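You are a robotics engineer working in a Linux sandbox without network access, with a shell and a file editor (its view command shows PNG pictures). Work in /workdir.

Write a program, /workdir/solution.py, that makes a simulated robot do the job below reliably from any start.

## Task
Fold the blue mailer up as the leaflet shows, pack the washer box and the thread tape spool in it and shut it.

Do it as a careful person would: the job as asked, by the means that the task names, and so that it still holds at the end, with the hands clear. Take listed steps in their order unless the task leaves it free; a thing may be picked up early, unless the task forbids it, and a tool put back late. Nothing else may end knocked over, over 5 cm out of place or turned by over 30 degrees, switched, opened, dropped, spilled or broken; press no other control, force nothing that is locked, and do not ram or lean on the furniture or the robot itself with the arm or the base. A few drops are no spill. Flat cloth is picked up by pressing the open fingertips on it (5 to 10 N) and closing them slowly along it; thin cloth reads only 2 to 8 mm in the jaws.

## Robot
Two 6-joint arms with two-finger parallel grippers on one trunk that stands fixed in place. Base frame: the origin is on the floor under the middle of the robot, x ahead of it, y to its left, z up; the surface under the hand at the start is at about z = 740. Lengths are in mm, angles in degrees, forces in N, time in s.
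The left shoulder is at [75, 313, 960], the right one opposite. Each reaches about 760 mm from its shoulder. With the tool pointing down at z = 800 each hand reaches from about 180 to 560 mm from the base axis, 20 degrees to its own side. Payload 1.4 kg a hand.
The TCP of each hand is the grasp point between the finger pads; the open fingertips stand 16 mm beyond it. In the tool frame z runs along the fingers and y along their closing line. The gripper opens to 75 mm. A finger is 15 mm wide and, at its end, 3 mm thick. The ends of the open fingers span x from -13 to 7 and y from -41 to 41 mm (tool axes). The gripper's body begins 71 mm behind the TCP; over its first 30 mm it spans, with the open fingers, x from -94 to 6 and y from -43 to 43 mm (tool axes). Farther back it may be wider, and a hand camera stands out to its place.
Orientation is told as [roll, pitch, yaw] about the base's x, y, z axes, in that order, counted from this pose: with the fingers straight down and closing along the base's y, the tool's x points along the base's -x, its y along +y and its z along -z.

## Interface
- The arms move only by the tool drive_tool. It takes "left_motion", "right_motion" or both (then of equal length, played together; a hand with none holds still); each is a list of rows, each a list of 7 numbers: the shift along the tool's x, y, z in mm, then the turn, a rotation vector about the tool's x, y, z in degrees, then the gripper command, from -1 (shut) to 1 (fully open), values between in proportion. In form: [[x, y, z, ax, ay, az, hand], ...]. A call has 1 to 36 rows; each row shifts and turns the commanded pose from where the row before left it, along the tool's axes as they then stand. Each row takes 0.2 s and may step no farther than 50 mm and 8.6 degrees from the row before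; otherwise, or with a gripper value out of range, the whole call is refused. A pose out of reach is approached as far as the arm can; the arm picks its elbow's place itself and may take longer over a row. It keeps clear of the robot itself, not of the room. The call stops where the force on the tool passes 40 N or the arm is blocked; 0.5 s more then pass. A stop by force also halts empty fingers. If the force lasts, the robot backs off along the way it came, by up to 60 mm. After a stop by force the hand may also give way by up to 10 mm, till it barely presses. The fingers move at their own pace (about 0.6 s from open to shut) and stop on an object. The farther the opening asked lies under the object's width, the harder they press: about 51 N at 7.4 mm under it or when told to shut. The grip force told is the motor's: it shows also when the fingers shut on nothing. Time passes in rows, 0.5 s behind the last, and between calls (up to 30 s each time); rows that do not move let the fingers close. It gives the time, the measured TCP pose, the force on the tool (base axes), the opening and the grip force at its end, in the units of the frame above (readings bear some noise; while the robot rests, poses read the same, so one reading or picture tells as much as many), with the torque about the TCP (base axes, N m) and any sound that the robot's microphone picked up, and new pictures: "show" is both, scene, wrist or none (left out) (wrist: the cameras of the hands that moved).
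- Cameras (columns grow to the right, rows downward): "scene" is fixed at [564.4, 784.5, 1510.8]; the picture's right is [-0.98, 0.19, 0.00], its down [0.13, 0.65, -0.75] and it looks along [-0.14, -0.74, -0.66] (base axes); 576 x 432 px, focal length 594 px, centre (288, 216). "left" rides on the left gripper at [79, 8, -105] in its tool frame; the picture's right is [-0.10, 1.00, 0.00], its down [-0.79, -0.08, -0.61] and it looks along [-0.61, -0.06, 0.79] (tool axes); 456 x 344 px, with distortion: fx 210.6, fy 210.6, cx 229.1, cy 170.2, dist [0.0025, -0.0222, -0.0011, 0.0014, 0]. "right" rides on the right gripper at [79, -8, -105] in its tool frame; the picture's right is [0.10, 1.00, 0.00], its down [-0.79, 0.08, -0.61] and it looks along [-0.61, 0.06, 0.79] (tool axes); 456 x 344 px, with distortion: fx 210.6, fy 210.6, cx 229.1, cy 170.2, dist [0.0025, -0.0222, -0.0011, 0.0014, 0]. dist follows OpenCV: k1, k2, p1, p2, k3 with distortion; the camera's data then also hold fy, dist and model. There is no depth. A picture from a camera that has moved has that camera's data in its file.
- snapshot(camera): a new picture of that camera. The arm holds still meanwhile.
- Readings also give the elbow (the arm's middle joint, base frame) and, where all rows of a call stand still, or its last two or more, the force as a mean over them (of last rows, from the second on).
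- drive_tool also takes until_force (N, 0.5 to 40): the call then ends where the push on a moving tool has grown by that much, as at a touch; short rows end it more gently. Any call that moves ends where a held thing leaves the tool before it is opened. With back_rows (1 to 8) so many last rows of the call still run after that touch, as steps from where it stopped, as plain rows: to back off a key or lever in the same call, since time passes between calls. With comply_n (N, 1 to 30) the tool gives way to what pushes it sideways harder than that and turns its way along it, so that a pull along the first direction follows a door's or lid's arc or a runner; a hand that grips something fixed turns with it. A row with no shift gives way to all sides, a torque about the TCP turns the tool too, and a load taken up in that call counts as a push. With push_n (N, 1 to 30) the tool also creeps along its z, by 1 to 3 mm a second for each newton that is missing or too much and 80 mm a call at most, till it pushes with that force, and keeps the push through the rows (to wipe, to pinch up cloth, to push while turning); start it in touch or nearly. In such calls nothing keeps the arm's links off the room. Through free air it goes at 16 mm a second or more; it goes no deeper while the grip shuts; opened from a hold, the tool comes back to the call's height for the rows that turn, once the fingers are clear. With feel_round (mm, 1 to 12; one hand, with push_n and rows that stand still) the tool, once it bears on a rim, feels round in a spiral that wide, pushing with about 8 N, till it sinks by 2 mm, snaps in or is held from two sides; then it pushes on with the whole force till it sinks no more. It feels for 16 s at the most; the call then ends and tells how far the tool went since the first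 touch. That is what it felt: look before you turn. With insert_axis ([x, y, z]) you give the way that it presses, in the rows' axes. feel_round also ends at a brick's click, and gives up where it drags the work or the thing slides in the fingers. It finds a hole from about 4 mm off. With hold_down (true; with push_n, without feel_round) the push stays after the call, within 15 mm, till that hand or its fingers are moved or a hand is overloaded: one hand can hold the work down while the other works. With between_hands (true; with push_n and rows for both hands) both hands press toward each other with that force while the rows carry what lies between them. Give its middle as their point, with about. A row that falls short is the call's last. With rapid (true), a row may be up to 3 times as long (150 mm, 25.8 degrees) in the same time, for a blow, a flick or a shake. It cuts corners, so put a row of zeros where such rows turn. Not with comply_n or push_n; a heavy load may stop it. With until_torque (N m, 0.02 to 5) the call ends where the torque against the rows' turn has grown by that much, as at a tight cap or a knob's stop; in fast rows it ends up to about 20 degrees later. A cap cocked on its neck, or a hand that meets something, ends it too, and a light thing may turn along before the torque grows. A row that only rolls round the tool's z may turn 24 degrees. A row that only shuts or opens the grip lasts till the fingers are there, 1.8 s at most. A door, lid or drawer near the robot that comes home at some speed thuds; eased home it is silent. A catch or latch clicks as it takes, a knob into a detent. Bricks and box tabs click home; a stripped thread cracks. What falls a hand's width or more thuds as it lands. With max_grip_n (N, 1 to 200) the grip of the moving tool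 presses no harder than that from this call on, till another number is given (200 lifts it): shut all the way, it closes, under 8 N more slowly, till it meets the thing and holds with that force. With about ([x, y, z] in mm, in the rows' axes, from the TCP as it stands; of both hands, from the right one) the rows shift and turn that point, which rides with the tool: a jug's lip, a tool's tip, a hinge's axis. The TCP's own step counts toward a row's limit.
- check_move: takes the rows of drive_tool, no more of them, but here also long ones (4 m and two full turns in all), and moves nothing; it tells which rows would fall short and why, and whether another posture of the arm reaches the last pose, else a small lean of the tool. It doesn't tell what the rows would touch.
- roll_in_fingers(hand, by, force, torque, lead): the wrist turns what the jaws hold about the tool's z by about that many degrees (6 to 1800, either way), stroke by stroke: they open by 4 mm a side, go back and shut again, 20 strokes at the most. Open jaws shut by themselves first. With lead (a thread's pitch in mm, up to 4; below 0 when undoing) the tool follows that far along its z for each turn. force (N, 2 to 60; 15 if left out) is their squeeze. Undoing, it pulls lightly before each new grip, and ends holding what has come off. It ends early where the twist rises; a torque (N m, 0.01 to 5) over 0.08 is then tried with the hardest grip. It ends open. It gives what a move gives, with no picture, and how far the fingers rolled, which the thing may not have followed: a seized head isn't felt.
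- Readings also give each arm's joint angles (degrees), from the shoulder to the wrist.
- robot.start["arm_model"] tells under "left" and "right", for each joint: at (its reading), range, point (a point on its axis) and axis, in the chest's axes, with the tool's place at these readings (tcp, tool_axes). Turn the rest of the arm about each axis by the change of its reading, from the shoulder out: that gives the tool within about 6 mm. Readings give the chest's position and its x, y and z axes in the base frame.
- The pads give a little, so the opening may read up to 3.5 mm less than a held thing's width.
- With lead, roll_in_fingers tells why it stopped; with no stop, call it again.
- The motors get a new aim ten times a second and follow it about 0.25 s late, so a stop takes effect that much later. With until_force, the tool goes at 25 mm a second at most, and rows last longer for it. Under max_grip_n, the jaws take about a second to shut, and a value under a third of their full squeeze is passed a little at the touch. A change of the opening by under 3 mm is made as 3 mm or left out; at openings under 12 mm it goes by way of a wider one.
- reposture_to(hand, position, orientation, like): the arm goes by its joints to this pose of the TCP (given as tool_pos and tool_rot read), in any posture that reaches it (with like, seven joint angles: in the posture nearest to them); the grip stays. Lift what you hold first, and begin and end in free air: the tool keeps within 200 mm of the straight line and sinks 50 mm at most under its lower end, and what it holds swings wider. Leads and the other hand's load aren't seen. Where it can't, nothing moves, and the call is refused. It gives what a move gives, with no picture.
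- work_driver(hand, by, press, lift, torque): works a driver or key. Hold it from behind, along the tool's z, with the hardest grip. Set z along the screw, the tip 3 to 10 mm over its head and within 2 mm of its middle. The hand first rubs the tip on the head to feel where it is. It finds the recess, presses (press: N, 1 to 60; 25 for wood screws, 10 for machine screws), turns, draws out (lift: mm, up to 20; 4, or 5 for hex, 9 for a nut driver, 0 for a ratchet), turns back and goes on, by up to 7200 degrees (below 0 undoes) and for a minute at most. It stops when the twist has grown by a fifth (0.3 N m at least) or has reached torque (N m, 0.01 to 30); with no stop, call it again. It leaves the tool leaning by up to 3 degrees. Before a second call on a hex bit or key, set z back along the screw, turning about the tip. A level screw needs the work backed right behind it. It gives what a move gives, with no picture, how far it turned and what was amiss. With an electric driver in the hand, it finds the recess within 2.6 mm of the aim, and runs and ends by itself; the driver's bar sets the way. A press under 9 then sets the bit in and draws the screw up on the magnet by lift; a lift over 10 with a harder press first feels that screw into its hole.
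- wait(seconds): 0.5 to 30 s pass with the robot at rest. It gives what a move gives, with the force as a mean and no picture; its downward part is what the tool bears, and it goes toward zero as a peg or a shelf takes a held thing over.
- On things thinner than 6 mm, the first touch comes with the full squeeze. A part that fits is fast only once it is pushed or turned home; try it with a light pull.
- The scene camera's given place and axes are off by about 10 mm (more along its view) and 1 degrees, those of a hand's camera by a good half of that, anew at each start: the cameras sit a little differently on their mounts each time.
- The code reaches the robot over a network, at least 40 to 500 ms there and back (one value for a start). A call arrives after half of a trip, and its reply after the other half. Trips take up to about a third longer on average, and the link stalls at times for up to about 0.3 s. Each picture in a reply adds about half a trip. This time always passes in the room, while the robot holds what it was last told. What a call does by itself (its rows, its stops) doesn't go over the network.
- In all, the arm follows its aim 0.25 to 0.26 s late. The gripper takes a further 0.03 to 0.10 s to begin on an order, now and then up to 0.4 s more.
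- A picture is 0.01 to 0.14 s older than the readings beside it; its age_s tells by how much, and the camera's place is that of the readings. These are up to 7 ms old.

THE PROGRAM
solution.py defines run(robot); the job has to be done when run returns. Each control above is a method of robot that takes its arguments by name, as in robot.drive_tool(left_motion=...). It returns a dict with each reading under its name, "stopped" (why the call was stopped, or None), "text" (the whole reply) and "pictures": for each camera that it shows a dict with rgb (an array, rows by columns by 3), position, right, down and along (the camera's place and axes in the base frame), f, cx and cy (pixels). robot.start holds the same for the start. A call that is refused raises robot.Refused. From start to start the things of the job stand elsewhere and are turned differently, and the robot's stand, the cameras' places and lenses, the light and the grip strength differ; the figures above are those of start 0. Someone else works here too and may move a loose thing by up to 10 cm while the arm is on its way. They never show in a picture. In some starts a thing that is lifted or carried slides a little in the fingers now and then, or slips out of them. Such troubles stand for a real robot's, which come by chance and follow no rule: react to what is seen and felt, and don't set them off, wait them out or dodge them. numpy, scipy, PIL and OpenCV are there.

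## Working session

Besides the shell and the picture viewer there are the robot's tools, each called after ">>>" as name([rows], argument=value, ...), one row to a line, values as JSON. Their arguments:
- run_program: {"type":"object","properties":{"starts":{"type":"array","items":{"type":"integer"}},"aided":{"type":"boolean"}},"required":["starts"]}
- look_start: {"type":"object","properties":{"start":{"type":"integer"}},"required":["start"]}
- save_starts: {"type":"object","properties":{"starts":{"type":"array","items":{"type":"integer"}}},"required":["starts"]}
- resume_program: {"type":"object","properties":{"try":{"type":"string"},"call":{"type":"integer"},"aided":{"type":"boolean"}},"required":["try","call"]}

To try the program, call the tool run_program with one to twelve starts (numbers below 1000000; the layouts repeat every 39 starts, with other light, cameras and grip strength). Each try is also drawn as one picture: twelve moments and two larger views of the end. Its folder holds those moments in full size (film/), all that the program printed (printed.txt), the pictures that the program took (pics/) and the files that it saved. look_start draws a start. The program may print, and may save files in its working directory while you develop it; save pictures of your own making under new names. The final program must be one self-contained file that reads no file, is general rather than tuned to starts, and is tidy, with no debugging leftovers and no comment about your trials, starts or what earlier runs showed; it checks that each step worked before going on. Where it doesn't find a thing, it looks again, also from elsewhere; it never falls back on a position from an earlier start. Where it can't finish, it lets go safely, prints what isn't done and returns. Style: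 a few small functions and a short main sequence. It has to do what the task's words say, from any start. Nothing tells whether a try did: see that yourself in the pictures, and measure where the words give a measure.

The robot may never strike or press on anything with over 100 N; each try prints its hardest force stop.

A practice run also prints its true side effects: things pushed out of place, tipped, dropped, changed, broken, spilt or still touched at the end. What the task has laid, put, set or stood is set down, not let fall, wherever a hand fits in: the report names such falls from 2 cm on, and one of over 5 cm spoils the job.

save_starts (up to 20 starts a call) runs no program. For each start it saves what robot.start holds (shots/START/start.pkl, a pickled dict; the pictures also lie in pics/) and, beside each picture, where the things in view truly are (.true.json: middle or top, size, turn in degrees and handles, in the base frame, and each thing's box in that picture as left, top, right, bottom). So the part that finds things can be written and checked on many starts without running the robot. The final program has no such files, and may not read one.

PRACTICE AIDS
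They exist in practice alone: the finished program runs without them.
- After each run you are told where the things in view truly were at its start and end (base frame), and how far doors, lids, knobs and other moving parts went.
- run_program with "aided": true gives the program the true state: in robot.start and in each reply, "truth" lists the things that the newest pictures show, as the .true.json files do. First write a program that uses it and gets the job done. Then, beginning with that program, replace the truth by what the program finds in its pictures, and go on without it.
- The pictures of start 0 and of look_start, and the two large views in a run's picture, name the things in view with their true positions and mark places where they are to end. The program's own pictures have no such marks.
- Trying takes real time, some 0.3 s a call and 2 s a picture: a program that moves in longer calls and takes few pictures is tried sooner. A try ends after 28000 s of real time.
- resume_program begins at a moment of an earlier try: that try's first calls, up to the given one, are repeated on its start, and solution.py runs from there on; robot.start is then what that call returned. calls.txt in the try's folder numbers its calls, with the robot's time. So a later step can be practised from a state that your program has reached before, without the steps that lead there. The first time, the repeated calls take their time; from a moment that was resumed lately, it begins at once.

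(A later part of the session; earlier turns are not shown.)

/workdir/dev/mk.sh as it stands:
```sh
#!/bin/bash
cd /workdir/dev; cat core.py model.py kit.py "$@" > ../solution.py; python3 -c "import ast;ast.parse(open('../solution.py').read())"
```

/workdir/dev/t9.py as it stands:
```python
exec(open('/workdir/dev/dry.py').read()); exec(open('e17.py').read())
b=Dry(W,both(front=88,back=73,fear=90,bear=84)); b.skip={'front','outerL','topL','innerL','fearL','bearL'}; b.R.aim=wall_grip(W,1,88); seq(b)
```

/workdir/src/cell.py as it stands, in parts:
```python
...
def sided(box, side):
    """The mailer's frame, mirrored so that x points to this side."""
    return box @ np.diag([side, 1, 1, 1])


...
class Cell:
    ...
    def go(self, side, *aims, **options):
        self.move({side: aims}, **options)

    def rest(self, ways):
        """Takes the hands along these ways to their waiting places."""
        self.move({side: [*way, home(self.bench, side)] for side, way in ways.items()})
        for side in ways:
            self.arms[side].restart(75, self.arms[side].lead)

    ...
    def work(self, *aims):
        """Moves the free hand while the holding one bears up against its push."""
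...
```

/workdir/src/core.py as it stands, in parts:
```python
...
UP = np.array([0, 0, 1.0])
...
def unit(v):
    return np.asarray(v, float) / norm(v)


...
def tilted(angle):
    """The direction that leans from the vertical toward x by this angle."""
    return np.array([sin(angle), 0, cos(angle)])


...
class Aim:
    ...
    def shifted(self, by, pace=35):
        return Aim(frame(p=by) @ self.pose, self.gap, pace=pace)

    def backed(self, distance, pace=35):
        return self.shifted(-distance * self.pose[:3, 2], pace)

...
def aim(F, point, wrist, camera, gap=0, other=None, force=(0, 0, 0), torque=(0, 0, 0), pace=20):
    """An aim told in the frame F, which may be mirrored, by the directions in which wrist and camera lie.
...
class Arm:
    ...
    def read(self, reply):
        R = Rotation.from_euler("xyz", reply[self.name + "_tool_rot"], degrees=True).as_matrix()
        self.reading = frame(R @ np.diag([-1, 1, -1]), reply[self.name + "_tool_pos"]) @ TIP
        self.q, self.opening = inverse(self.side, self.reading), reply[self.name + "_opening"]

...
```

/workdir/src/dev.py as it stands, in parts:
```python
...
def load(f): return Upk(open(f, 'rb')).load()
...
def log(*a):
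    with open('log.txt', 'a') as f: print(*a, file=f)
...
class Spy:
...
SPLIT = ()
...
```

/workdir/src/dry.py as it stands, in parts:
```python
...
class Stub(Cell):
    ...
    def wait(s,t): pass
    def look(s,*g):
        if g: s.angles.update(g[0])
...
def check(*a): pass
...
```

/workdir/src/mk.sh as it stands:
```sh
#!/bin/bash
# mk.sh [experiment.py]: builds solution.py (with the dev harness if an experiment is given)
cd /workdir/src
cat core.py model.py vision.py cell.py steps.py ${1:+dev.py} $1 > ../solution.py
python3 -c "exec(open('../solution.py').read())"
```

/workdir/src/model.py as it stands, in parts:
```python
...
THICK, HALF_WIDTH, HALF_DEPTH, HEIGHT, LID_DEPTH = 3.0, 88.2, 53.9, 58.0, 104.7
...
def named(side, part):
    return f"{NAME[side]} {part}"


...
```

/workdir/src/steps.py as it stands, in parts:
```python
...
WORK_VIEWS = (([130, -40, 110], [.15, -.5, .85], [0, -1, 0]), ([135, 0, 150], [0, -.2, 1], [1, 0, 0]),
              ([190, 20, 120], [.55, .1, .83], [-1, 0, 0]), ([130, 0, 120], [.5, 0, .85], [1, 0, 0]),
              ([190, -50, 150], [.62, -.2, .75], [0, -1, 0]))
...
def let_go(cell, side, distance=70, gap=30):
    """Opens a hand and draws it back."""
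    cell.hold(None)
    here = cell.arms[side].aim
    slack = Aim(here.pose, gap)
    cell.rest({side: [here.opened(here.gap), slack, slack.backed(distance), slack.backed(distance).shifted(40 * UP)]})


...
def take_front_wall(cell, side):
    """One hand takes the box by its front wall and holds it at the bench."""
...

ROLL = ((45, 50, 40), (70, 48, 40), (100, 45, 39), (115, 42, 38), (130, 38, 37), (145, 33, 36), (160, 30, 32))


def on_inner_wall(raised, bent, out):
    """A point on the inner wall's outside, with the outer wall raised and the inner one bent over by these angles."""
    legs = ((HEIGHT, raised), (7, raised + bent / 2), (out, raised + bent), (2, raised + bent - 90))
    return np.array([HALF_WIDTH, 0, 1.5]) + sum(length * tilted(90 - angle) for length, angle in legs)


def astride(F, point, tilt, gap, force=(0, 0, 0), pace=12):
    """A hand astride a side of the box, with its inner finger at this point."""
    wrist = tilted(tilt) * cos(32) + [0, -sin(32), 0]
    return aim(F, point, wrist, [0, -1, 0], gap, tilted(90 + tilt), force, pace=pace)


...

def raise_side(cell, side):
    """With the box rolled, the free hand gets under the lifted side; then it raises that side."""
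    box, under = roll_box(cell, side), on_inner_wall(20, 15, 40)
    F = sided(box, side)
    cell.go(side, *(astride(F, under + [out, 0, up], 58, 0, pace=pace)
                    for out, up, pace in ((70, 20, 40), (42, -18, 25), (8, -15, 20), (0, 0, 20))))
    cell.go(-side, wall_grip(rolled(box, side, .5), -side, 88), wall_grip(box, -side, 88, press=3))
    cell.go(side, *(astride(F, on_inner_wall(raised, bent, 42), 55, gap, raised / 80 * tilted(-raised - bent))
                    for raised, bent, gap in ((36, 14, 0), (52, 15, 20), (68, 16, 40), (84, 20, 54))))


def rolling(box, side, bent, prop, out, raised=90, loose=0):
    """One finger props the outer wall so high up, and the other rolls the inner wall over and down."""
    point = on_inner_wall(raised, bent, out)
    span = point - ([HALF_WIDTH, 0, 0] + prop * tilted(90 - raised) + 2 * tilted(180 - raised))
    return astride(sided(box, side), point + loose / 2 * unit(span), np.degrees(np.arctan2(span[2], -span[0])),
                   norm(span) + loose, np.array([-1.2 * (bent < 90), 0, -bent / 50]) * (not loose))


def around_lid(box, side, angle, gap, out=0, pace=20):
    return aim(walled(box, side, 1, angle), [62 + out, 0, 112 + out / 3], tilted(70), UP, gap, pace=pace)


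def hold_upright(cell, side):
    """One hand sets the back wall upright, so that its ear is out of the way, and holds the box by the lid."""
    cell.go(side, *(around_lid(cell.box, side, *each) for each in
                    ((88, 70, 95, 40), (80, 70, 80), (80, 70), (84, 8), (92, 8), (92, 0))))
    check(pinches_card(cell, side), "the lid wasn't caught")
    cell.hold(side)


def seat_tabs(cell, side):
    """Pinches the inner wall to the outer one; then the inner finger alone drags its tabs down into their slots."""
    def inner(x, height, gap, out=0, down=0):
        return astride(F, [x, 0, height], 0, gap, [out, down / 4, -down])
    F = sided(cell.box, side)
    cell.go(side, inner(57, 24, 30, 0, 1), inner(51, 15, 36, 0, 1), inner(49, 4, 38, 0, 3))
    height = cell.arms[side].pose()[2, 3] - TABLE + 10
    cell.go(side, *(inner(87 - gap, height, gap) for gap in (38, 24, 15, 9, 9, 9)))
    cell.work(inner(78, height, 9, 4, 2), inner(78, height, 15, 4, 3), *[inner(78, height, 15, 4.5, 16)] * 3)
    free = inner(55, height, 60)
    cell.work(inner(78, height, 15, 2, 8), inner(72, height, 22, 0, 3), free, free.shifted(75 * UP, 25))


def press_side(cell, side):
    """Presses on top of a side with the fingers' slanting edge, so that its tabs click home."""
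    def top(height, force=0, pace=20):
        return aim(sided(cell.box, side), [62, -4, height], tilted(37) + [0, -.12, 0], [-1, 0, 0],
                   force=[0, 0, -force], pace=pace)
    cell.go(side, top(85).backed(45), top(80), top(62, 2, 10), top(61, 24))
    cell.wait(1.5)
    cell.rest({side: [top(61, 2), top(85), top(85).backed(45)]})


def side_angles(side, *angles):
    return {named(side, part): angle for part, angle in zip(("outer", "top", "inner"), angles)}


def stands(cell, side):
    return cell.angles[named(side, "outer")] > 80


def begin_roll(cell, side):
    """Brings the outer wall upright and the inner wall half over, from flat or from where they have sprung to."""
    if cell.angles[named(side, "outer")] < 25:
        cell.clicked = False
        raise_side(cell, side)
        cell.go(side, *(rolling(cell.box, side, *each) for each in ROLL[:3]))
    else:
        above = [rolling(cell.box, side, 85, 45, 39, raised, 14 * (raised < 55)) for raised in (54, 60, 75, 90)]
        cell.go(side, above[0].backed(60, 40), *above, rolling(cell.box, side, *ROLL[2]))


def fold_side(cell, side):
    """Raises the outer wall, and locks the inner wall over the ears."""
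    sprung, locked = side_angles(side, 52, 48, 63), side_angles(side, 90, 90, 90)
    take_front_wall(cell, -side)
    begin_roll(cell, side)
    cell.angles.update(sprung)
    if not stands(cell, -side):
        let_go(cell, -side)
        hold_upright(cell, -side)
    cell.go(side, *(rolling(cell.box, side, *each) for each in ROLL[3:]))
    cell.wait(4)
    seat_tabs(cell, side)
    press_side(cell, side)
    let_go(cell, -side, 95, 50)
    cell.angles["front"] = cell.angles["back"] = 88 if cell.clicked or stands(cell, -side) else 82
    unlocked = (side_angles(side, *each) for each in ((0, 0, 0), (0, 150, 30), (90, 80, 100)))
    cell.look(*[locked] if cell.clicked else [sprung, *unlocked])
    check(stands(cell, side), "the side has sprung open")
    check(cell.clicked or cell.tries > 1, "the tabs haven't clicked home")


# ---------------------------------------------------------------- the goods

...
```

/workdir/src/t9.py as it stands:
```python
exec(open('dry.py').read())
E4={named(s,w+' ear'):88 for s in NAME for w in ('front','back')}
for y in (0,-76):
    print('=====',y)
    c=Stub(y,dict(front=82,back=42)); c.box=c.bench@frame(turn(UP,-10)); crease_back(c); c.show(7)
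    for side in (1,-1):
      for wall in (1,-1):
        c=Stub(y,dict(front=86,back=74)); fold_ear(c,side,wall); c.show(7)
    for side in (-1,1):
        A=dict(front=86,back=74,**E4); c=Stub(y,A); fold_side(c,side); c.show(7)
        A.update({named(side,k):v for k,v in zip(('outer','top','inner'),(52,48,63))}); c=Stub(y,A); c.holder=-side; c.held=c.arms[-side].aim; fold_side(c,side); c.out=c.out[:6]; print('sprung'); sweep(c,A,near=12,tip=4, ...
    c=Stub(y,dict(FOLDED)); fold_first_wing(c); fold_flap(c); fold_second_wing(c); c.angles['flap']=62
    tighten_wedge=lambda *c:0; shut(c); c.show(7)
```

>>> resume_program(try="091_start309", call=131, aided=true)

```text
start 309: the program ran to its end; ended at 408 s after 6 calls; force stops 0; side effects: returns front is still touched; picture: runs/094_start309/film.png
truly, at the start (base frame, mm): blue mailer middle [421.0, -81.0, 741.0], turned -70.0 degrees; washer box middle [493.0, 200.0, 749.0], turned 89.0 degrees; blue mailer inside top [425.0, -80.0, 743.0], turned -70.0 degrees; thread tape spool middle [637.0, 143.0, 748.0], turned 47.0 degrees; blue mailer right front ear middle [382.0, -211.0, 741.0], turned to -0.0 degrees (shut 90.0, open 0.0); blue mailer front wall middle [344.0, -109.0, 741.0], turned to 0.0 degrees (shut 90.0, open 0.0); blue mailer left inner wall middle [359.0, 90.0, 741.0], turned to 0.0 degrees (shut 90.0, open 0.0); blue mailer right outer wall middle [461.0, -191.0, 741.0], turned to -0.0 degrees (shut 90.0, open 0.0); blue mailer left wall top middle [370.0, 60.0, 741.0], turned to 0.0 degrees (shut 90.0, open 0.0); blue mailer right wall top middle [472.0, -222.0, 741.0], turned to 0.0 degrees (shut 90.0, open 0.0); blue mailer left outer wall middle [381.0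, 30.0, 741.0], turned to -0.0 degrees (shut 90.0, open 0.0); blue mailer right inner wall middle [483.0, -252.0, 741.0], turned to 0.0 degrees (shut 90.0, open 0.0); blue mailer left back ear middle [461.0, 49.0, 741.0], turned to 0.0 degrees (shut 90.0, open 0.0); blue mailer left front ear middle [308.0, -7.0, 741.0], turned to -0.0 degrees (shut 90.0, open 0.0); blue mailer right back ear middle [535.0, -155.0, 741.0], turned to 0.0 degrees (shut 90.0, open 0.0); blue mailer back wall middle [499.0, -52.0, 741.0], turned to -0.0 degrees (shut 90.0, open 0.0)
truly, at the end (base frame, mm): blue mailer middle [392.0, -6.0, 742.0], turned -91.0 degrees; washer box middle [579.0, 266.0, 749.0], turned 175.0 degrees; blue mailer inside top [396.0, -6.0, 743.0], turned -91.0 degrees; thread tape spool middle [674.0, 173.0, 748.0], turned 92.0 degrees; blue mailer right wall top middle [389.0, -91.0, 800.0], turned to 80.3 degrees (shut 90.0, open 0.0); blue mailer front wall middle [337.0, -4.0, 770.0], turned to 89.0 degrees (shut 90.0, open 0.0); blue mailer right lid wing middle [443.0, -105.0, 853.0], turned to -0.4 degrees (shut 90.0, open 0.0); blue mailer left inner wall middle [394.0, 76.0, 771.0], turned to 86.3 degrees (shut 90.0, open 0.0); blue mailer left wall top middle [394.0, 80.0, 799.0], turned to 93.0 degrees (shut 90.0, open 0.0); blue mailer left outer wall middle [394.0, 83.0, 771.0], turned to 89.5 degrees (shut 90.0, open 0.0); blue mailer right inner wall middle [390.0, -87.0, 772.0], turned to 98.8 degrees (shut 90.0, open 0.0); blue mailer right outer wall middle [389.0, -94.0, 771.0], turned to 89.6 degrees (shut 90.0, open 0.0); blue mailer right front ear middle [359.0, -90.0, 770.0], turned to 89.5 degrees (shut 90.0, open 0.0); blue mailer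 right back ear middle [420.0, -91.0, 770.0], turned to 89.5 degrees (shut 90.0, open 0.0); blue mailer lid middle [446.0, -7.0, 852.0], turned to 0.9 degrees (shut 90.0, open 0.0); blue mailer back wall middle [446.0, -7.0, 771.0], turned to 89.4 degrees (shut 90.0, open 0.0)
truly, parts that move: blue mailer right front ear turns from 90 (shut) to 0 (open) degrees: -0 at the start, -0 to 90.2 on the way, 89.5 at the end; blue mailer front wall turns from 90 (shut) to 0 (open) degrees: 0 at the start, 0 to 89.4 on the way, 89 at the end; blue mailer left inner wall turns from 90 (shut) to 0 (open) degrees: 0 at the start, 0 to 86.3 on the way, 86.3 at the end; blue mailer right outer wall turns from 90 (shut) to 0 (open) degrees: -0 at the start, -0 to 90.4 on the way, 89.6 at the end; blue mailer left wall top turns from 90 (shut) to 0 (open) degrees: 0 at the start, 0 to 93 on the way, 93 at the end; blue mailer right wall top turns from 90 (shut) to 0 (open) degrees: 0 at the start, 0 to 99.2 on the way, 80.3 at the end; blue mailer left outer wall turns from 90 (shut) to 0 (open) degrees: -0 at the start, -0 to 89.5 on the way, 89.5 at the end; blue mailer right inner wall turns from 90 (shut) to 0 (open) degrees: 0 at the start, 0 to 109.7 on the way, 98.8 at the end
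```

```bash
cd /workdir/runs; sed -E 's/ +/ /g; s/Lo=.*//' 094_start309/log.txt | cut -c1-170
```

```text
 TEXT 132 heard: click, click
 #132 work:796 t403 r p[98. -5. 5.] e[ 10.8 -11.7 -11.9] o15.8 | l p[-45. -52. 33.] e[-3.2 -6.8 -2.9] o2.6
 true [390.0, -6.0, 741.0] -92.0 t0 front=89 back=89 Ro=90 Rt=80 Ri=100 Rfe=90 Rbe=90 
 #135 work:796 t407 r p[83. 5. 93.] e[0.2 1.3 1.1] o59.7 | l p[-46. -52. 34.] e[-0.1 -3.9 -1.4] o2.6
 true [392.0, -6.0, 742.0] -91.0 t0 front=89 back=89 Ro=90 Rt=80 Ri=99 Rfe=90 Rbe=90 
```

```bash
cd /workdir/runs; grep -B3 "TROUBLE fold_side the tabs" 0[6-9]*/log.txt | grep -E "true|LOOK" | sed -E 's/ +/ /g; s/[RL][fb]e=[0-9?]+//g; s/ +/ /g; s/log.txt//' | cut -c1-150; python3 - <<'E'
import glob
n=m=0
for f in sorted(glob.glob('/workdir/runs/0[6-9]*/log.txt')):
    t=open(f).read()
    for part in t.split('\n== ')[1:-1]:
        if part.startswith('side'):
            n+=1
            if 'click' not in part.replace("haven't clicked",''): m+=1; print(f,part[:20])
print(n,m)
E
```

```text
062_start13/- LOOK 156 fold_side:1147 cpu 2.2 est [399.9 0.1 -90. ] front=89 back=88 Ro=92 Rt=73 Ri=103 Lo=92 Lt=93 Li=88 
062_start13/- true [402.0, -1.0, 741.0] -90.0 t0 front=90? back=89? Ro=90 Rt=70 Ri=108 Lo=90 Lt=81 Li=98 
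062_start8/- LOOK 166 fold_side:1147 cpu 2.3 est [405.7 -1.1 -90. ] front=89 back=88 Ro=91 Rt=74 Ri=99 Lo=90 Lt=93 Li=89 
062_start8/- true [407.0, -8.0, 741.0] -91.0 t0 front=89? back=90? Ro=90 Rt=83 Ri=96 Lo=90 Lt=80 Li=99 
062_start8/- LOOK 185 fold_side:1147 cpu 2.5 est [404.4 0.7 -89.6] front=89 back=88 Ro=91 Rt=74 Ri=105 Lo=90 Lt=93 Li=89 
062_start8/- true [405.0, -6.0, 741.0] -90.0 t0 front=89? back=90? Ro=90 Rt=85 Ri=94 Lo=90 Lt=80 Li=99 
062_start8/- LOOK 204 fold_side:1147 cpu 2.2 est [403.8 -0.6 -89.9] front=89 back=88 Ro=90 Rt=68 Ri=101 Lo=90 Lt=93 Li=88 
062_start8/- true [405.0, -7.0, 741.0] -91.0 t0 front=89? back=90? Ro=90 Rt=88 Ri=92 Lo=90 Lt=80 Li=99 
062_start8/- LOOK 223 fold_side:1147 cpu 2.2 est [405.8 -0.4 -89.4] front=89 back=88 Ro=91 Rt=75 Ri=102 Lo=90 Lt=93 Li=88 
062_start8/- true [407.0, -7.0, 741.0] -90.0 t0 front=89? back=90? Ro=90 Rt=89 Ri=91 Lo=90 Lt=80 Li=99 
080_start252/- LOOK 115 fold_side:1278 cpu 2.7 est [404.7 -14.2 -90.7] front=88 back=88 Ro=81 Rt=89 Ri=102 Lo=90 Lt=95 Li=86 
080_start252/- true [398.0, -14.0, 741.0] -91.0 t0 front=88? back=89? Ro=52 Rt=54 Ri=64 Lo=90 Lt=93 Li=87 
090_start309/- LOOK 138 fold_side:1307 cpu 2.4 est [395.6 -6.7 -90.9] front=88 back=88 Ro=81 Rt=76 Ri=89 Lo=90 Lt=90 Li=90 
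090_start309/- true [395.0, -2.0, 741.0] -91.0 t0 front=89? back=89? Ro=52 Rt=54 Ri=63 Lo=90 Lt=93 Li=86 
188 0
```

```bash
cd /workdir/runs; sed -n '/== sideR/,$p' 062_start8/log.txt | grep -E "heard|TROUBLE|#1[45]" | sed -E 's/ +/ /g' | cut -c1-120 | head -24; grep -h "heard" 0[89]*/log.txt | sed -E 's/.*heard/heard/' | sort | uniq -c
```

```text
 #145 take_front_wall:1013 t461 l p[-46. -50. 37.] e[0. 2.2 1.5] o2.5
 #147 raise_side:1073 t464 l p[-53. -57. 51.] e[-2. -0.6 -2.5] o2.5
 #148 raise_side:1074 t466 r p[189. -6. 45.] e[ 1.7 -2.9 -1.3] o0.0
 #149 raise_side:1076 t468 l p[-45. -58. 36.] e[-2. 1.6 0.8] o2.5
 #150 raise_side:1077 t471 r p[105. -8. 83.] e[ 2.1 -2.6 -1.9] o54.0
 #151 fold_side:1132 t474 r p[68. -1. 50.] e[ 1.2 -0.4 -2. ] o48.1
 #152 fold_side:1140 t476 r p[78. 1. 33.] e[-1.9 1.7 2.3] o19.7
 #154 seat_tabs:1106 t482 r p[70. 2. 5.] e[2.3 1.9 1.1] o38.9
 #157 seat_tabs:1108 t487 r p[81. 4. 13.] e[ 1.3 0.3 -2. ] o12.8
 #159 work:738 t491 r p[89. 5. 4.] e[ 7. -7.2 -10.9] o15.5 | l p[-45. -58. 36.] e[ 0.3 -1.5 0.4] o2.5
TROUBLE fold_side the tabs haven't clicked home
TROUBLE fold_side the tabs haven't clicked home
TROUBLE fold_side the tabs haven't clicked home
TROUBLE fold_side the tabs haven't clicked home
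     89 heard: click, click
```

```bash
cd /workdir/src; python3 - <<'E'
s=open('steps.py').read()
old=s[s.index("    cell.go(side, *(inner(87 - gap, height, gap) for gap in (38, 24, 15, 9, 9, 9)))"):s.index("def press_side")]
new='''    for push in (6.5, 8):
        cell.go(side, *(inner(87 - gap, height, gap) for gap in (38, 24, 15, 9, 9, 9)))
        cell.work(inner(78, height, 9, push, 2), inner(78, height, 15, push, 3), *[inner(78, height, 15, push, 16)] * 3,
                  inner(78, height, 15, 2, 8), inner(72, height, 22, 0, 3))
        if cell.clicked:
            break
    cell.work(inner(55, height, 60), inner(55, height, 60).shifted(75 * UP, 25))


'''
s=s.replace(old,new)
old=s[s.index("def fold_side(cell, side):"):s.index("# ---------------------------------------------------------------- the goods")]
new='''def check_side(cell, side):
    """Without a click, a look along the side tells how it has been left. Only after several tries does that do."""
    if cell.clicked:
        cell.look(side_angles(side, 90, 90, 90))
    else:
        cell.go(side, aim(sided(cell.box, side), *WORK_VIEWS[0], 75, pace=40))
        cell.look(*(side_angles(side, *each) for each in (SPRUNG, (0, 0, 0), (0, 150, 30), (90, 80, 100))))
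        cell.rest({side: []})
    check(stands(cell, side), "the side has sprung open")
    check(cell.clicked or cell.tries > 1, "the tabs haven't clicked home")


def fold_side(cell, side):
    """Raises the outer wall, and locks the inner wall over the ears."""
    take_front_wall(cell, -side)
    begin_roll(cell, side)
    cell.angles.update(side_angles(side, *SPRUNG))
    if not stands(cell, -side):
        let_go(cell, -side)
        hold_upright(cell, -side)
    cell.go(side, *(rolling(cell.box, side, *each) for each in ROLL[3:]))
    cell.wait(4)
    seat_tabs(cell, side)
    press_side(cell, side)
    let_go(cell, -side, 95, 50)
    cell.angles["front"] = cell.angles["back"] = 88 if cell.clicked or stands(cell, -side) else 82
    check_side(cell, side)


'''
s=s.replace(old,new)
s=s.replace('''(145, 33, 36), (160, 30, 32))
''','''(145, 33, 36), (160, 30, 32))
SPRUNG = 52, 48, 63      # where the outer wall, the top and the inner wall spring back to if the tabs don't hold
''')
open('steps.py','w').write(s)
E
awk 'length>120' steps.py
cat > x11.py <<'E'
PEEK=()
def run(robot):
    D='/workdir/runs/090_start309/'; n=136
    d=load(D+'st_115_sideR.pkl'); cell=d['cell']; cell.robot=Spy(robot,n,d['true'])
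    v=load(D+'v138.pkl'); cell.arms={v.arm.side:v.arm,v.other.side:v.other}; L=load(D+'look138.pkl'); cell.box,cell.angles,cell.holder,cell.clicked=L['box'],L['angles'],None,False
    try: check_side(cell,1)
    except Trouble as e: log('TROUBLE',e)
    global PEEK,SPLIT
    PEEK=('begin_roll','fold_side','seat_tabs','work')
    cell.tries=1
    try: cell.look(); fold_side(cell,1)
    except Trouble as e: log('TROUBLE',e)
E
./mk.sh x11.py
```

```text
(no output)
```

>>> resume_program(try="090_start309", call=136, aided=true)

```text
start 309: the program ran to its end; ended at 503 s after 36 calls; force stops 0; side effects: none; picture: runs/095_start309/film.png
truly, at the start (base frame, mm): blue mailer middle [421.0, -81.0, 741.0], turned -70.0 degrees; washer box middle [493.0, 200.0, 749.0], turned 89.0 degrees; blue mailer inside top [425.0, -80.0, 743.0], turned -70.0 degrees; thread tape spool middle [637.0, 143.0, 748.0], turned 47.0 degrees; blue mailer right front ear middle [382.0, -211.0, 741.0], turned to -0.0 degrees (shut 90.0, open 0.0); blue mailer front wall middle [344.0, -109.0, 741.0], turned to 0.0 degrees (shut 90.0, open 0.0); blue mailer left inner wall middle [359.0, 90.0, 741.0], turned to 0.0 degrees (shut 90.0, open 0.0); blue mailer right outer wall middle [461.0, -191.0, 741.0], turned to -0.0 degrees (shut 90.0, open 0.0); blue mailer left wall top middle [370.0, 60.0, 741.0], turned to 0.0 degrees (shut 90.0, open 0.0); blue mailer right wall top middle [472.0, -222.0, 741.0], turned to 0.0 degrees (shut 90.0, open 0.0); blue mailer left outer wall middle [381.0, 30.0, 741.0], turned to -0.0 degrees (shut 90.0, open 0.0); blue mailer right inner wall middle [483.0, -252.0, 741.0], turned to 0.0 degrees (shut 90.0, open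 0.0); blue mailer left back ear middle [461.0, 49.0, 741.0], turned to 0.0 degrees (shut 90.0, open 0.0); blue mailer left front ear middle [308.0, -7.0, 741.0], turned to -0.0 degrees (shut 90.0, open 0.0); blue mailer right back ear middle [535.0, -155.0, 741.0], turned to 0.0 degrees (shut 90.0, open 0.0); blue mailer back wall middle [499.0, -52.0, 741.0], turned to -0.0 degrees (shut 90.0, open 0.0)
truly, at the end (base frame, mm): blue mailer middle [400.0, 6.0, 741.0], turned -90.0 degrees; washer box middle [579.0, 266.0, 749.0], turned 175.0 degrees; blue mailer inside top [404.0, 6.0, 743.0], turned -90.0 degrees; thread tape spool middle [674.0, 173.0, 748.0], turned 92.0 degrees; blue mailer right wall top middle [400.0, -120.0, 789.0], turned to 34.3 degrees (shut 90.0, open 0.0); blue mailer right inner wall middle [400.0, -96.0, 807.0], turned to 65.8 degrees (shut 90.0, open 0.0); blue mailer left lid wing middle [457.0, 104.0, 853.0], turned to 0.2 degrees (shut 90.0, open 0.0); blue mailer right lid wing middle [457.0, -92.0, 853.0], turned to -0.4 degrees (shut 90.0, open 0.0); blue mailer left wall top middle [400.0, 91.0, 799.0], turned to 92.4 degrees (shut 90.0, open 0.0); blue mailer right outer wall middle [400.0, -101.0, 764.0], turned to 49.5 degrees (shut 90.0, open 0.0); blue mailer right front ear middle [369.0, -80.0, 770.0], turned to 87.1 degrees (shut 90.0, open 0.0); blue mailer left outer wall middle [400.0, 95.0, 771.0], turned to 89.5 degrees (shut 90.0, open 0.0); blue mailer left inner wall middle [400.0, 87.0, 771.0], turned to 86.9 degrees (shut 90.0, open 0.0); blue mailer right back ear middle [431.0, -79.0, 769.0], turned to 88.9 degrees (shut 90.0, open 0.0); blue mailer tuck flap middle [460.0, 6.0, 930.0], turned to -1.2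 degrees (shut 90.0, open 0.0); blue mailer lid middle [457.0, 6.0, 852.0], turned to -1.3 degrees (shut 90.0, open 0.0)
truly, parts that move: blue mailer right front ear turns from 90 (shut) to 0 (open) degrees: -0 at the start, -0 to 95.7 on the way, 87.1 at the end; blue mailer front wall turns from 90 (shut) to 0 (open) degrees: 0 at the start, 0 to 90.4 on the way, 88.5 at the end; blue mailer left inner wall turns from 90 (shut) to 0 (open) degrees: 0 at the start, 0 to 86.9 on the way, 86.9 at the end; blue mailer right outer wall turns from 90 (shut) to 0 (open) degrees: -0 at the start, -0 to 90.4 on the way, 49.5 at the end; blue mailer left wall top turns from 90 (shut) to 0 (open) degrees: 0 at the start, 0 to 93 on the way, 92.4 at the end; blue mailer right wall top turns from 90 (shut) to 0 (open) degrees: 0 at the start, 0 to 99.4 on the way, 34.3 at the end; blue mailer left outer wall turns from 90 (shut) to 0 (open) degrees: -0 at the start, -0 to 89.5 on the way, 89.5 at the end; blue mailer right inner wall turns from 90 (shut) to 0 (open) degrees: 0 at the start, 0 to 114.4 on the way, 65.8 at the end
```

```bash
cd /workdir/runs; sed -E 's/ +/ /g; s/Lo=.*//' 095_start309/log.txt | cut -c1-170
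```

```text
 #137 check_side:1300 t428 r p[131. -44. 110.] e[ 0.6 -4.1 -0.2] o74.9
 LOOK 139 check_side:1301 cpu 2.2 est [394.5 -5.5 -91.3] front=88 back=88 Ro=52 Rt=65 Ri=54 Rfe=90 Rbe=90 
 true [395.0, -2.0, 741.0] -91.0 t0 front=89 back=89? Ro=52 Rt=54 Ri=63 Rfe=87 Rbe=88 
 #140 check_side:1302 t433 r p[185. -42. 150.] e[-0.3 -2. 0.3] o74.9
TROUBLE the side has sprung open
 LOOK 142 run:1891 cpu 1.4 est [395.3 -6.4 -91.1] front=88 back=87 Ro=52 Rt=66 Ri=53 Rfe=89 Rbe=89 
 true [395.0, -2.0, 741.0] -91.0 t0 front=89? back=89? Ro=52 Rt=54 Ri=63 Rfe=87 Rbe=88 
 #143 take_front_wall:1137 t441 l p[-47. -51. 37.] e[2.6 0.5 1.6] o2.6
 LOOK 144 take_front_wall:1142 cpu 0.7 est [399.2 -1.5 -90.9] front=88 back=88 Ro=51 Rt=65 Ri=53 Rfe=89 Rbe=89 
 true [401.0, -1.0, 742.0] -91.0 t1 front=89 back=89 Ro=52? Rt=54 Ri=63 Rfe=87 Rbe=88 
 #145 begin_roll:1292 t448 r p[75. -7. 47.] e[ 5.3 -5.6 -4.6] o48.5
 true [402.0, 1.0, 742.0] -90.0 t1 front=89 back=89 Ro=77 Rt=38 Ri=85 Rfe=88 Rbe=88 
 #147 fold_side:1315 t450 r p[81. -9. 24.] e[ 0.1 -7.1 -6.3] o22.1
 true [403.0, 3.0, 742.0] -89.0 t0 front=88 back=90 Ro=89 Rt=61 Ri=102 Rfe=89 Rbe=89 
 #150 seat_tabs:1255 t457 r p[72. -5. 7.] e[ 4. -4.8 3. ] o36.3
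 true [403.0, 3.0, 741.0] -89.0 t0 front=88 back=90 Ro=87 Rt=56 Ri=95 Rfe=89 Rbe=89 
 #152 seat_tabs:1258 t460 r p[86. -4. 13.] e[ 2.6 -4.8 -3.9] o8.6
 true [403.0, 5.0, 743.0] -89.0 t1 front=90 back=90 Ro=90 Rt=65 Ri=112 Rfe=90 Rbe=90 
 #154 work:796 t464 r p[87. -0. 11.] e[ 2.3 -3.9 -5.6] o22.1 | l p[-42. -54. 37.] e[-2.5 -0.3 1.6] o2.6
 true [400.0, 5.0, 742.0] -90.0 t0 front=88 back=90 Ro=90 Rt=68 Ri=107 Rfe=90 Rbe=90 
 #157 seat_tabs:1258 t467 r p[86. 4. 16.] e[ 1.5 -0.6 -0.7] o9.2
 true [400.0, 5.0, 742.0] -90.0 t0 front=89 back=90 Ro=90 Rt=66 Ri=114 Rfe=90 Rbe=90 
 #159 work:796 t472 r p[82. 4. 15.] e[-1.7 -4.6 -2. ] o22.1 | l p[-42. -54. 37.] e[-2.4 -4.1 1.5] o2.6
 true [398.0, 5.0, 742.0] -91.0 t0 front=88 back=90 Ro=89 Rt=65 Ri=105 Rfe=89 Rbe=89 
 #162 work:796 t475 r p[82. 4. 92.] e[-5.8 -1.3 0.2] o59.4 | l p[-42. -54. 37.] e[-3.8 -1.3 1.7] o2.6
 true [400.0, 6.0, 744.0] -90.0 t3 front=90 back=90 Ro=52 Rt=33 Ri=66 Rfe=87 Rbe=89 
 #165 press_side:1271 t482 r p[ 66. -14. 54.] e[ 3.2 -9.1 -7.4] o0.0
 #167 press_side:1273 t490 r p[196. -44. 150.] e[ 0.2 2. -0.4] o74.6
 #168 let_go:1107 t496 l p[-186. -50. 150.] e[-2.1 -0.9 -0.1] o73.3
 #169 check_side:1300 t498 r p[130. -44. 111.] e[ 0. -3.6 1.5] o74.6
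 LOOK 171 check_side:1301 cpu 2.2 est [399.9 3.2 -90.7] front=88 back=88 Ro=49 Rt=43 Ri=58 Rfe=88 Rbe=88 
 true [400.0, 6.0, 741.0] -90.0 t0 front=88 back=89? Ro=50 Rt=34 Ri=66 Rfe=87 Rbe=89 
 #172 check_side:1302 t503 r p[195. -49. 149.] e[ 0.9 -1.2 -0.6] o74.6
TROUBLE the side has sprung open
```

```bash
cd /workdir/src; python3 - <<'E'
s=open('steps.py').read()
old=s[s.index("        raise_side(cell, side)\n        cell.go(side, *(rolling"):s.index("def check_side")]
new='''        raise_side(cell, side)
    else:
        around = [rolling(cell.box, side, bent, 45, 39, raised, loose)
                  for bent, raised, loose in ((85, 54, 14), (85, 60, 0), (65, 75, 0))]
        cell.go(side, around[0].backed(60, 40), *around)
    cell.go(side, *(rolling(cell.box, side, *each) for each in ROLL[:3]))


'''
s=s.replace(old,new)
open('steps.py','w').write(s)
E
python3 t9.py | sed -n '1,24p' | cut -c1-150; ./mk.sh x11.py
```

```text
===== 0
   crease_back:295 r [112.  36.  34.] [ 10.  37. 115.  18.  62. 112.] 6
   crease_back:295 r [110.  26.  33.] [ 13.  30. 133. -10.  68. 114.] 4
   crease_back:295 r [109.  17.  29.] [ 16.  32. 147. -41.  76. 113.] 5
   crease_back:297 r [110.  24.  33.] [ 13.  30. 137. -17.  70. 113.] 5
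   crease_back:297 r [112.  38.  34.] [  9.  40. 109.  26.  60. 112.] 6
   crease_back:297 r [112.  38.  34.] [  9.  40. 109.  26.  60. 112.] 6
sprung
   begin_roll:466 l [-99.   0.  60.]  tip:Lt=1 fing:Lt=5
   begin_roll:466 l [-87.   0.  67.]  tip:Lt=0 fing:Lt=0 fing:Li=0 tip:Li=0
   begin_roll:467 l [-74.   0.  73.]  tip:Lt=0 tip:Li=0 fing:Lt=0 fing:Li=0 tip:Lfe=3
   begin_roll:467 l [-69.   0.  64.]  tip:Li=0 tip:Lfe=2 fing:Lt=3 fing:Li=0
sprung
   begin_roll:466 r [99.  0. 60.]  tip:Rt=1 fing:Rt=5
   begin_roll:466 r [87.  0. 67.]  tip:Rt=0 fing:Rt=0 fing:Ri=0 tip:Ri=0
   begin_roll:467 r [74.  0. 73.]  tip:Rt=0 tip:Ri=0 fing:Rt=0 fing:Ri=0 tip:Rfe=3
   begin_roll:467 r [69.  0. 64.]  tip:Ri=0 tip:Rfe=2 fing:Rt=3 fing:Ri=0
===== -76
   crease_back:295 r [107.  10.  23.] [  7.  50. 163. -89.  80. 106.] -1
   fold_ear:343 l [-56.  35.  15.] [ 27.  48. 103.   6.  65. 111.] 7
   press_side:445 l [-62.  -4.  80.] [ 26.  35. 111.  13.  58. 112.] 6
   press_side:445 l [-62.  -4.  62.] [ 26.  38. 112.  10.  58. 112.] 6
   press_side:445 l [-62.  -4.  61.] [ 26.  38. 112.  10.  58. 112.] 6
   press_side:447 l [-62.  -4.  61.] [ 26.  38. 112.  10.  58. 112.] 6
```

>>> resume_program(try="090_start309", call=136, aided=true)

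```text
start 309: the program ran to its end; ended at 491 s after 31 calls; force stops 0; side effects: none; picture: runs/096_start309/film.png
truly, at the start (base frame, mm): blue mailer middle [421.0, -81.0, 741.0], turned -70.0 degrees; washer box middle [493.0, 200.0, 749.0], turned 89.0 degrees; blue mailer inside top [425.0, -80.0, 743.0], turned -70.0 degrees; thread tape spool middle [637.0, 143.0, 748.0], turned 47.0 degrees; blue mailer right front ear middle [382.0, -211.0, 741.0], turned to -0.0 degrees (shut 90.0, open 0.0); blue mailer front wall middle [344.0, -109.0, 741.0], turned to 0.0 degrees (shut 90.0, open 0.0); blue mailer left inner wall middle [359.0, 90.0, 741.0], turned to 0.0 degrees (shut 90.0, open 0.0); blue mailer right outer wall middle [461.0, -191.0, 741.0], turned to -0.0 degrees (shut 90.0, open 0.0); blue mailer left wall top middle [370.0, 60.0, 741.0], turned to 0.0 degrees (shut 90.0, open 0.0); blue mailer right wall top middle [472.0, -222.0, 741.0], turned to 0.0 degrees (shut 90.0, open 0.0); blue mailer left outer wall middle [381.0, 30.0, 741.0], turned to -0.0 degrees (shut 90.0, open 0.0); blue mailer right inner wall middle [483.0, -252.0, 741.0], turned to 0.0 degrees (shut 90.0, open 0.0); blue mailer left back ear middle [461.0, 49.0, 741.0], turned to 0.0 degrees (shut 90.0, open 0.0); blue mailer left front ear middle [308.0, -7.0, 741.0], turned to -0.0 degrees (shut 90.0, open 0.0); blue mailer right back ear middle [535.0, -155.0, 741.0], turned to 0.0 degrees (shut 90.0, open 0.0); blue mailer back wall middle [499.0, -52.0, 741.0], turned to -0.0 degrees (shut 90.0, open 0.0)
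truly, at the end (base frame, mm): blue mailer middle [398.0, 3.0, 741.0], turned -90.0 degrees; washer box middle [579.0, 266.0, 749.0], turned 175.0 degrees; blue mailer inside top [402.0, 3.0, 743.0], turned -90.0 degrees; thread tape spool middle [674.0, 173.0, 748.0], turned 92.0 degrees; blue mailer right lid wing middle [454.0, -96.0, 853.0], turned to -0.4 degrees (shut 90.0, open 0.0); blue mailer left lid wing middle [454.0, 101.0, 853.0], turned to 0.2 degrees (shut 90.0, open 0.0); blue mailer right wall top middle [398.0, -83.0, 799.0], turned to 93.0 degrees (shut 90.0, open 0.0); blue mailer left wall top middle [398.0, 88.0, 799.0], turned to 92.6 degrees (shut 90.0, open 0.0); blue mailer right outer wall middle [398.0, -86.0, 771.0], turned to 89.5 degrees (shut 90.0, open 0.0); blue mailer left outer wall middle [398.0, 91.0, 771.0], turned to 89.5 degrees (shut 90.0, open 0.0); blue mailer right inner wall middle [398.0, -79.0, 771.0], turned to 86.3 degrees (shut 90.0, open 0.0); blue mailer left inner wall middle [398.0, 84.0, 771.0], turned to 86.7 degrees (shut 90.0, open 0.0); blue mailer tuck flap middle [456.0, 3.0, 930.0], turned to -1.2 degrees (shut 90.0, open 0.0); blue mailer lid middle [454.0, 3.0, 852.0], turned to -1.1 degrees (shut 90.0, open 0.0); blue mailer front wall middle [343.0, 3.0, 770.0], turned to 89.0 degrees (shut 90.0, open 0.0); blue mailer back wall middle [452.0, 3.0, 771.0], turned to 89.5 degrees (shut 90.0, open 0.0)
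truly, parts that move: blue mailer right front ear turns from 90 (shut) to 0 (open) degrees: -0 at the start, -0 to 90 on the way, 89.5 at the end; blue mailer front wall turns from 90 (shut) to 0 (open) degrees: 0 at the start, 0 to 89.2 on the way, 89 at the end; blue mailer left inner wall turns from 90 (shut) to 0 (open) degrees: 0 at the start, 0 to 86.7 on the way, 86.7 at the end; blue mailer right outer wall turns from 90 (shut) to 0 (open) degrees: -0 at the start, -0 to 90.4 on the way, 89.5 at the end; blue mailer left wall top turns from 90 (shut) to 0 (open) degrees: 0 at the start, 0 to 92.8 on the way, 92.6 at the end; blue mailer right wall top turns from 90 (shut) to 0 (open) degrees: 0 at the start, 0 to 94.1 on the way, 93 at the end; blue mailer left outer wall turns from 90 (shut) to 0 (open) degrees: -0 at the start, -0 to 89.5 on the way, 89.5 at the end; blue mailer right inner wall turns from 90 (shut) to 0 (open) degrees: 0 at the start, 0 to 111.1 on the way, 86.3 at the end
```

```bash
cd /workdir/runs; sed -E 's/ +/ /g; s/Lo=.*//' 096_start309/log.txt | cut -c1-170 | tail -n +11
```

```text
 #145 begin_roll:1292 t446 r p[88. -4. 61.] e[ 0.9 -3.8 -5.8] o56.1
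 true [400.0, -1.0, 742.0] -90.0 t0 front=89 back=89 Ro=70 Rt=54 Ri=63 Rfe=88 Rbe=88 
 #147 begin_roll:1293 t449 r p[75. -7. 47.] e[ 5.8 -5.1 -4.9] o47.2
 true [401.0, 1.0, 742.0] -90.0 t0 front=89 back=89 Ro=77 Rt=46 Ri=76 Rfe=88 Rbe=89 
 #149 fold_side:1316 t452 r p[ 81. -10. 24.] e[ 1.6 -9.9 -6.4] o21.4
 true [401.0, 1.0, 742.0] -90.0 t0 front=88 back=89 Ro=89 Rt=77 Ri=88 Rfe=89 Rbe=89 
 #152 seat_tabs:1255 t459 r p[74. -5. 7.] e[ 5.5 -4.9 3. ] o38.6
 true [402.0, 2.0, 741.0] -90.0 t0 front=88 back=89 Ro=88 Rt=72 Ri=82 Rfe=89 Rbe=89 
 #154 seat_tabs:1258 t462 r p[86. -3. 13.] e[ 2.3 -2.8 -4.2] o9.2
 true [401.0, 2.0, 742.0] -90.0 t1 front=89 back=89 Ro=90 Rt=69 Ri=111 Rfe=90 Rbe=90 
 TEXT 156 heard: click, click
 #156 work:796 t466 r p[88. -2. 11.] e[ 4.5 -7.2 -6.2] o21.8 | l p[-44. -54. 37.] e[-1.8 -3. 1.7] o2.6
 true [398.0, 2.0, 742.0] -90.0 t0 front=89 back=89 Ro=90 Rt=80 Ri=99 Rfe=90 Rbe=90 
 #159 work:796 t469 r p[85. 4. 94.] e[-1. 0.2 1.9] o59.7 | l p[-44. -54. 37.] e[-2. -2.3 1.4] o2.6
 true [398.0, 2.0, 742.0] -90.0 t0 front=89 back=89 Ro=90 Rt=80 Ri=99 Rfe=90 Rbe=90 
 #162 press_side:1271 t476 r p[ 67. -18. 51.] e[ 5. -14.1 -10.3] o0.0
 #164 press_side:1273 t485 r p[191. -43. 149.] e[-1.3 0.7 -0.6] o74.9
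 #165 let_go:1107 t490 l p[-190. -47. 149.] e[-2.3 1.2 -1. ] o72.9
 LOOK 167 check_side:1299 cpu 1.4 est [398.4 -1.3 -90.4] front=88 back=88 Ro=91 Rt=97 Ri=90 Rfe=89 Rbe=90 
 true [398.0, 3.0, 741.0] -90.0 t0 front=89? back=90? Ro=90 Rt=93 Ri=86 Rfe=90 Rbe=90 
```

```bash
cd /workdir/src; python3 - <<'E'
s=open('steps.py').read()
old=s[s.index("def rolling(box, side, bent"):s.index("def around_lid")]
new='''def rolling(box, side, sprung, bent, prop, out, raised=90, loose=0):
    """One finger props the outer wall so high up, and the other rolls the inner wall over and down.
    An inner wall that has sprung back is half over already, and resists only at the end."""
    point = on_inner_wall(raised, bent, out)
    span = point - ([HALF_WIDTH, 0, 0] + prop * tilted(90 - raised) + 2 * tilted(180 - raised))
    push = [-raised / 36, 0, min(120 - bent, 0) / 14] if sprung else [-1.2 * (bent < 90), 0, -bent / 50]
    return astride(sided(box, side), point + loose / 2 * unit(span), np.degrees(np.arctan2(span[2], -span[0])),
                   norm(span) + loose, np.multiply(push, not loose))


'''
s=s.replace(old,new)
old=s[s.index("def begin_roll"):s.index("def check_side")]
new='''def begin_roll(cell, side, sprung):
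    """Brings the outer wall upright and the inner wall half over, from flat or from where they have sprung to."""
    if sprung:
        around = [rolling(cell.box, side, sprung, bent, 45, 39, raised, loose)
                  for bent, raised, loose in ((85, 54, 14), (85, 60, 0), (65, 75, 0))]
        cell.go(side, around[0].backed(60, 40), *around)
    else:
        cell.clicked = False
        raise_side(cell, side)
    cell.go(side, *(rolling(cell.box, side, sprung, *each) for each in ROLL[sprung:3]))


'''
s=s.replace(old,new)
s=s.replace('''    take_front_wall(cell, -side)
    begin_roll(cell, side)
''','''    take_front_wall(cell, -side)
    sprung = bool(cell.angles[named(side, "outer")] > 25)
    begin_roll(cell, side, sprung)
''').replace("rolling(cell.box, side, *each) for each in ROLL[3:]","rolling(cell.box, side, sprung, *each) for each in ROLL[3:]")
s=s.replace("for each in ROLL[sprung:3]","for each in ROLL[:3]").replace('sprung = bool(cell.angles[named(side, "outer")] > 25)','sprung = cell.angles[named(side, "outer")] > 25')
open('steps.py','w').write(s)
E
awk 'length>120' steps.py; ./mk.sh x11.py
```

```text
(no output)
```

>>> resume_program(try="090_start309", call=136, aided=true)

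```text
start 309: the program ran to its end; ended at 492 s after 32 calls; force stops 0; side effects: none; picture: runs/097_start309/film.png
truly, at the start (base frame, mm): blue mailer middle [421.0, -81.0, 741.0], turned -70.0 degrees; washer box middle [493.0, 200.0, 749.0], turned 89.0 degrees; blue mailer inside top [425.0, -80.0, 743.0], turned -70.0 degrees; thread tape spool middle [637.0, 143.0, 748.0], turned 47.0 degrees; blue mailer right front ear middle [382.0, -211.0, 741.0], turned to -0.0 degrees (shut 90.0, open 0.0); blue mailer front wall middle [344.0, -109.0, 741.0], turned to 0.0 degrees (shut 90.0, open 0.0); blue mailer left inner wall middle [359.0, 90.0, 741.0], turned to 0.0 degrees (shut 90.0, open 0.0); blue mailer right outer wall middle [461.0, -191.0, 741.0], turned to -0.0 degrees (shut 90.0, open 0.0); blue mailer left wall top middle [370.0, 60.0, 741.0], turned to 0.0 degrees (shut 90.0, open 0.0); blue mailer right wall top middle [472.0, -222.0, 741.0], turned to 0.0 degrees (shut 90.0, open 0.0); blue mailer left outer wall middle [381.0, 30.0, 741.0], turned to -0.0 degrees (shut 90.0, open 0.0); blue mailer right inner wall middle [483.0, -252.0, 741.0], turned to 0.0 degrees (shut 90.0, open 0.0); blue mailer left back ear middle [461.0, 49.0, 741.0], turned to 0.0 degrees (shut 90.0, open 0.0); blue mailer left front ear middle [308.0, -7.0, 741.0], turned to -0.0 degrees (shut 90.0, open 0.0); blue mailer right back ear middle [535.0, -155.0, 741.0], turned to 0.0 degrees (shut 90.0, open 0.0); blue mailer back wall middle [499.0, -52.0, 741.0], turned to -0.0 degrees (shut 90.0, open 0.0)
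truly, at the end (base frame, mm): blue mailer middle [402.0, 2.0, 741.0], turned -90.0 degrees; washer box middle [579.0, 266.0, 749.0], turned 175.0 degrees; blue mailer inside top [406.0, 2.0, 743.0], turned -90.0 degrees; thread tape spool middle [674.0, 173.0, 748.0], turned 92.0 degrees; blue mailer right lid wing middle [457.0, -97.0, 853.0], turned to -0.4 degrees (shut 90.0, open 0.0); blue mailer left lid wing middle [458.0, 100.0, 853.0], turned to 0.2 degrees (shut 90.0, open 0.0); blue mailer right wall top middle [401.0, -83.0, 799.0], turned to 93.0 degrees (shut 90.0, open 0.0); blue mailer left wall top middle [402.0, 87.0, 799.0], turned to 92.7 degrees (shut 90.0, open 0.0); blue mailer right outer wall middle [401.0, -87.0, 771.0], turned to 89.5 degrees (shut 90.0, open 0.0); blue mailer left outer wall middle [402.0, 90.0, 771.0], turned to 89.5 degrees (shut 90.0, open 0.0); blue mailer right inner wall middle [401.0, -80.0, 771.0], turned to 86.3 degrees (shut 90.0, open 0.0); blue mailer left inner wall middle [402.0, 83.0, 771.0], turned to 86.6 degrees (shut 90.0, open 0.0); blue mailer tuck flap middle [460.0, 2.0, 930.0], turned to -1.2 degrees (shut 90.0, open 0.0); blue mailer lid middle [457.0, 2.0, 852.0], turned to -1.0 degrees (shut 90.0, open 0.0); blue mailer front wall middle [347.0, 2.0, 770.0], turned to 89.3 degrees (shut 90.0, open 0.0); blue mailer back wall middle [456.0, 2.0, 771.0], turned to 89.4 degrees (shut 90.0, open 0.0)
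truly, parts that move: blue mailer right front ear turns from 90 (shut) to 0 (open) degrees: -0 at the start, -0 to 90 on the way, 89.5 at the end; blue mailer front wall turns from 90 (shut) to 0 (open) degrees: 0 at the start, 0 to 89.3 on the way, 89.3 at the end; blue mailer left inner wall turns from 90 (shut) to 0 (open) degrees: 0 at the start, 0 to 86.6 on the way, 86.6 at the end; blue mailer right outer wall turns from 90 (shut) to 0 (open) degrees: -0 at the start, -0 to 90.4 on the way, 89.5 at the end; blue mailer left wall top turns from 90 (shut) to 0 (open) degrees: 0 at the start, 0 to 92.8 on the way, 92.7 at the end; blue mailer right wall top turns from 90 (shut) to 0 (open) degrees: 0 at the start, 0 to 94.2 on the way, 93 at the end; blue mailer left outer wall turns from 90 (shut) to 0 (open) degrees: -0 at the start, -0 to 89.5 on the way, 89.5 at the end; blue mailer right inner wall turns from 90 (shut) to 0 (open) degrees: 0 at the start, 0 to 110.9 on the way, 86.3 at the end
```

```bash
cd /workdir/runs; sed -E 's/ +/ /g; s/Lo=.*//' 097_start309/log.txt | cut -c1-170 | tail -n +11 | head -16
```

```text
 #145 begin_roll:1291 t446 r p[85. -0. 68.] e[-2.4 0.2 1.4] o56.1
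 true [402.0, 0.0, 742.0] -90.0 t1 front=89 back=89 Ro=78 Rt=54 Ri=63 Rfe=88 Rbe=88 
 #147 begin_roll:1295 t449 r p[65. 0. 57.] e[-5.8 3.4 4.7] o49.5
 true [404.0, 4.0, 742.0] -89.0 t0 front=89 back=89 Ro=89 Rt=54 Ri=63 Rfe=89 Rbe=89 
 #149 fold_side:1319 t452 r p[76. 2. 35.] e[-4.2 1.6 4. ] o19.8
 true [405.0, 6.0, 741.0] -88.0 t0 front=88 back=89 Ro=88 Rt=76 Ri=82 Rfe=89 Rbe=89 
 #152 seat_tabs:1257 t459 r p[72. -1. 7.] e[ 3.8 -0.9 3.1] o38.9
 true [405.0, 6.0, 741.0] -88.0 t0 front=88 back=89 Ro=88 Rt=71 Ri=82 Rfe=89 Rbe=89 
 TEXT 154 stopped in row 7 (right hand): the held thing left the tool; the commanded pose is now the measured one
 #155 seat_tabs:1260 t463 r p[83. -0. 12.] e[ 1.7 -3.2 -5.2] o9.2
 true [403.0, 5.0, 742.0] -89.0 t1 front=89 back=89 Ro=90 Rt=69 Ri=111 Rfe=90 Rbe=90 
 TEXT 157 heard: click, click
 #157 work:796 t467 r p[84. 2. 11.] e[ 5.3 -4.8 -6.3] o21.8 | l p[-44. -54. 37.] e[ 0.4 -1.6 1.3] o2.6
 true [401.0, 2.0, 742.0] -90.0 t1 front=89 back=89 Ro=90 Rt=80 Ri=99 Rfe=90 Rbe=90 
 #160 work:796 t470 r p[81. 8. 93.] e[0.2 1.6 1.3] o60.4 | l p[-44. -54. 37.] e[ 0.3 -1.1 1.3] o2.6
 true [401.0, 2.0, 742.0] -90.0 t1 front=89 back=89 Ro=90 Rt=80 Ri=99 Rfe=90 Rbe=90 
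```

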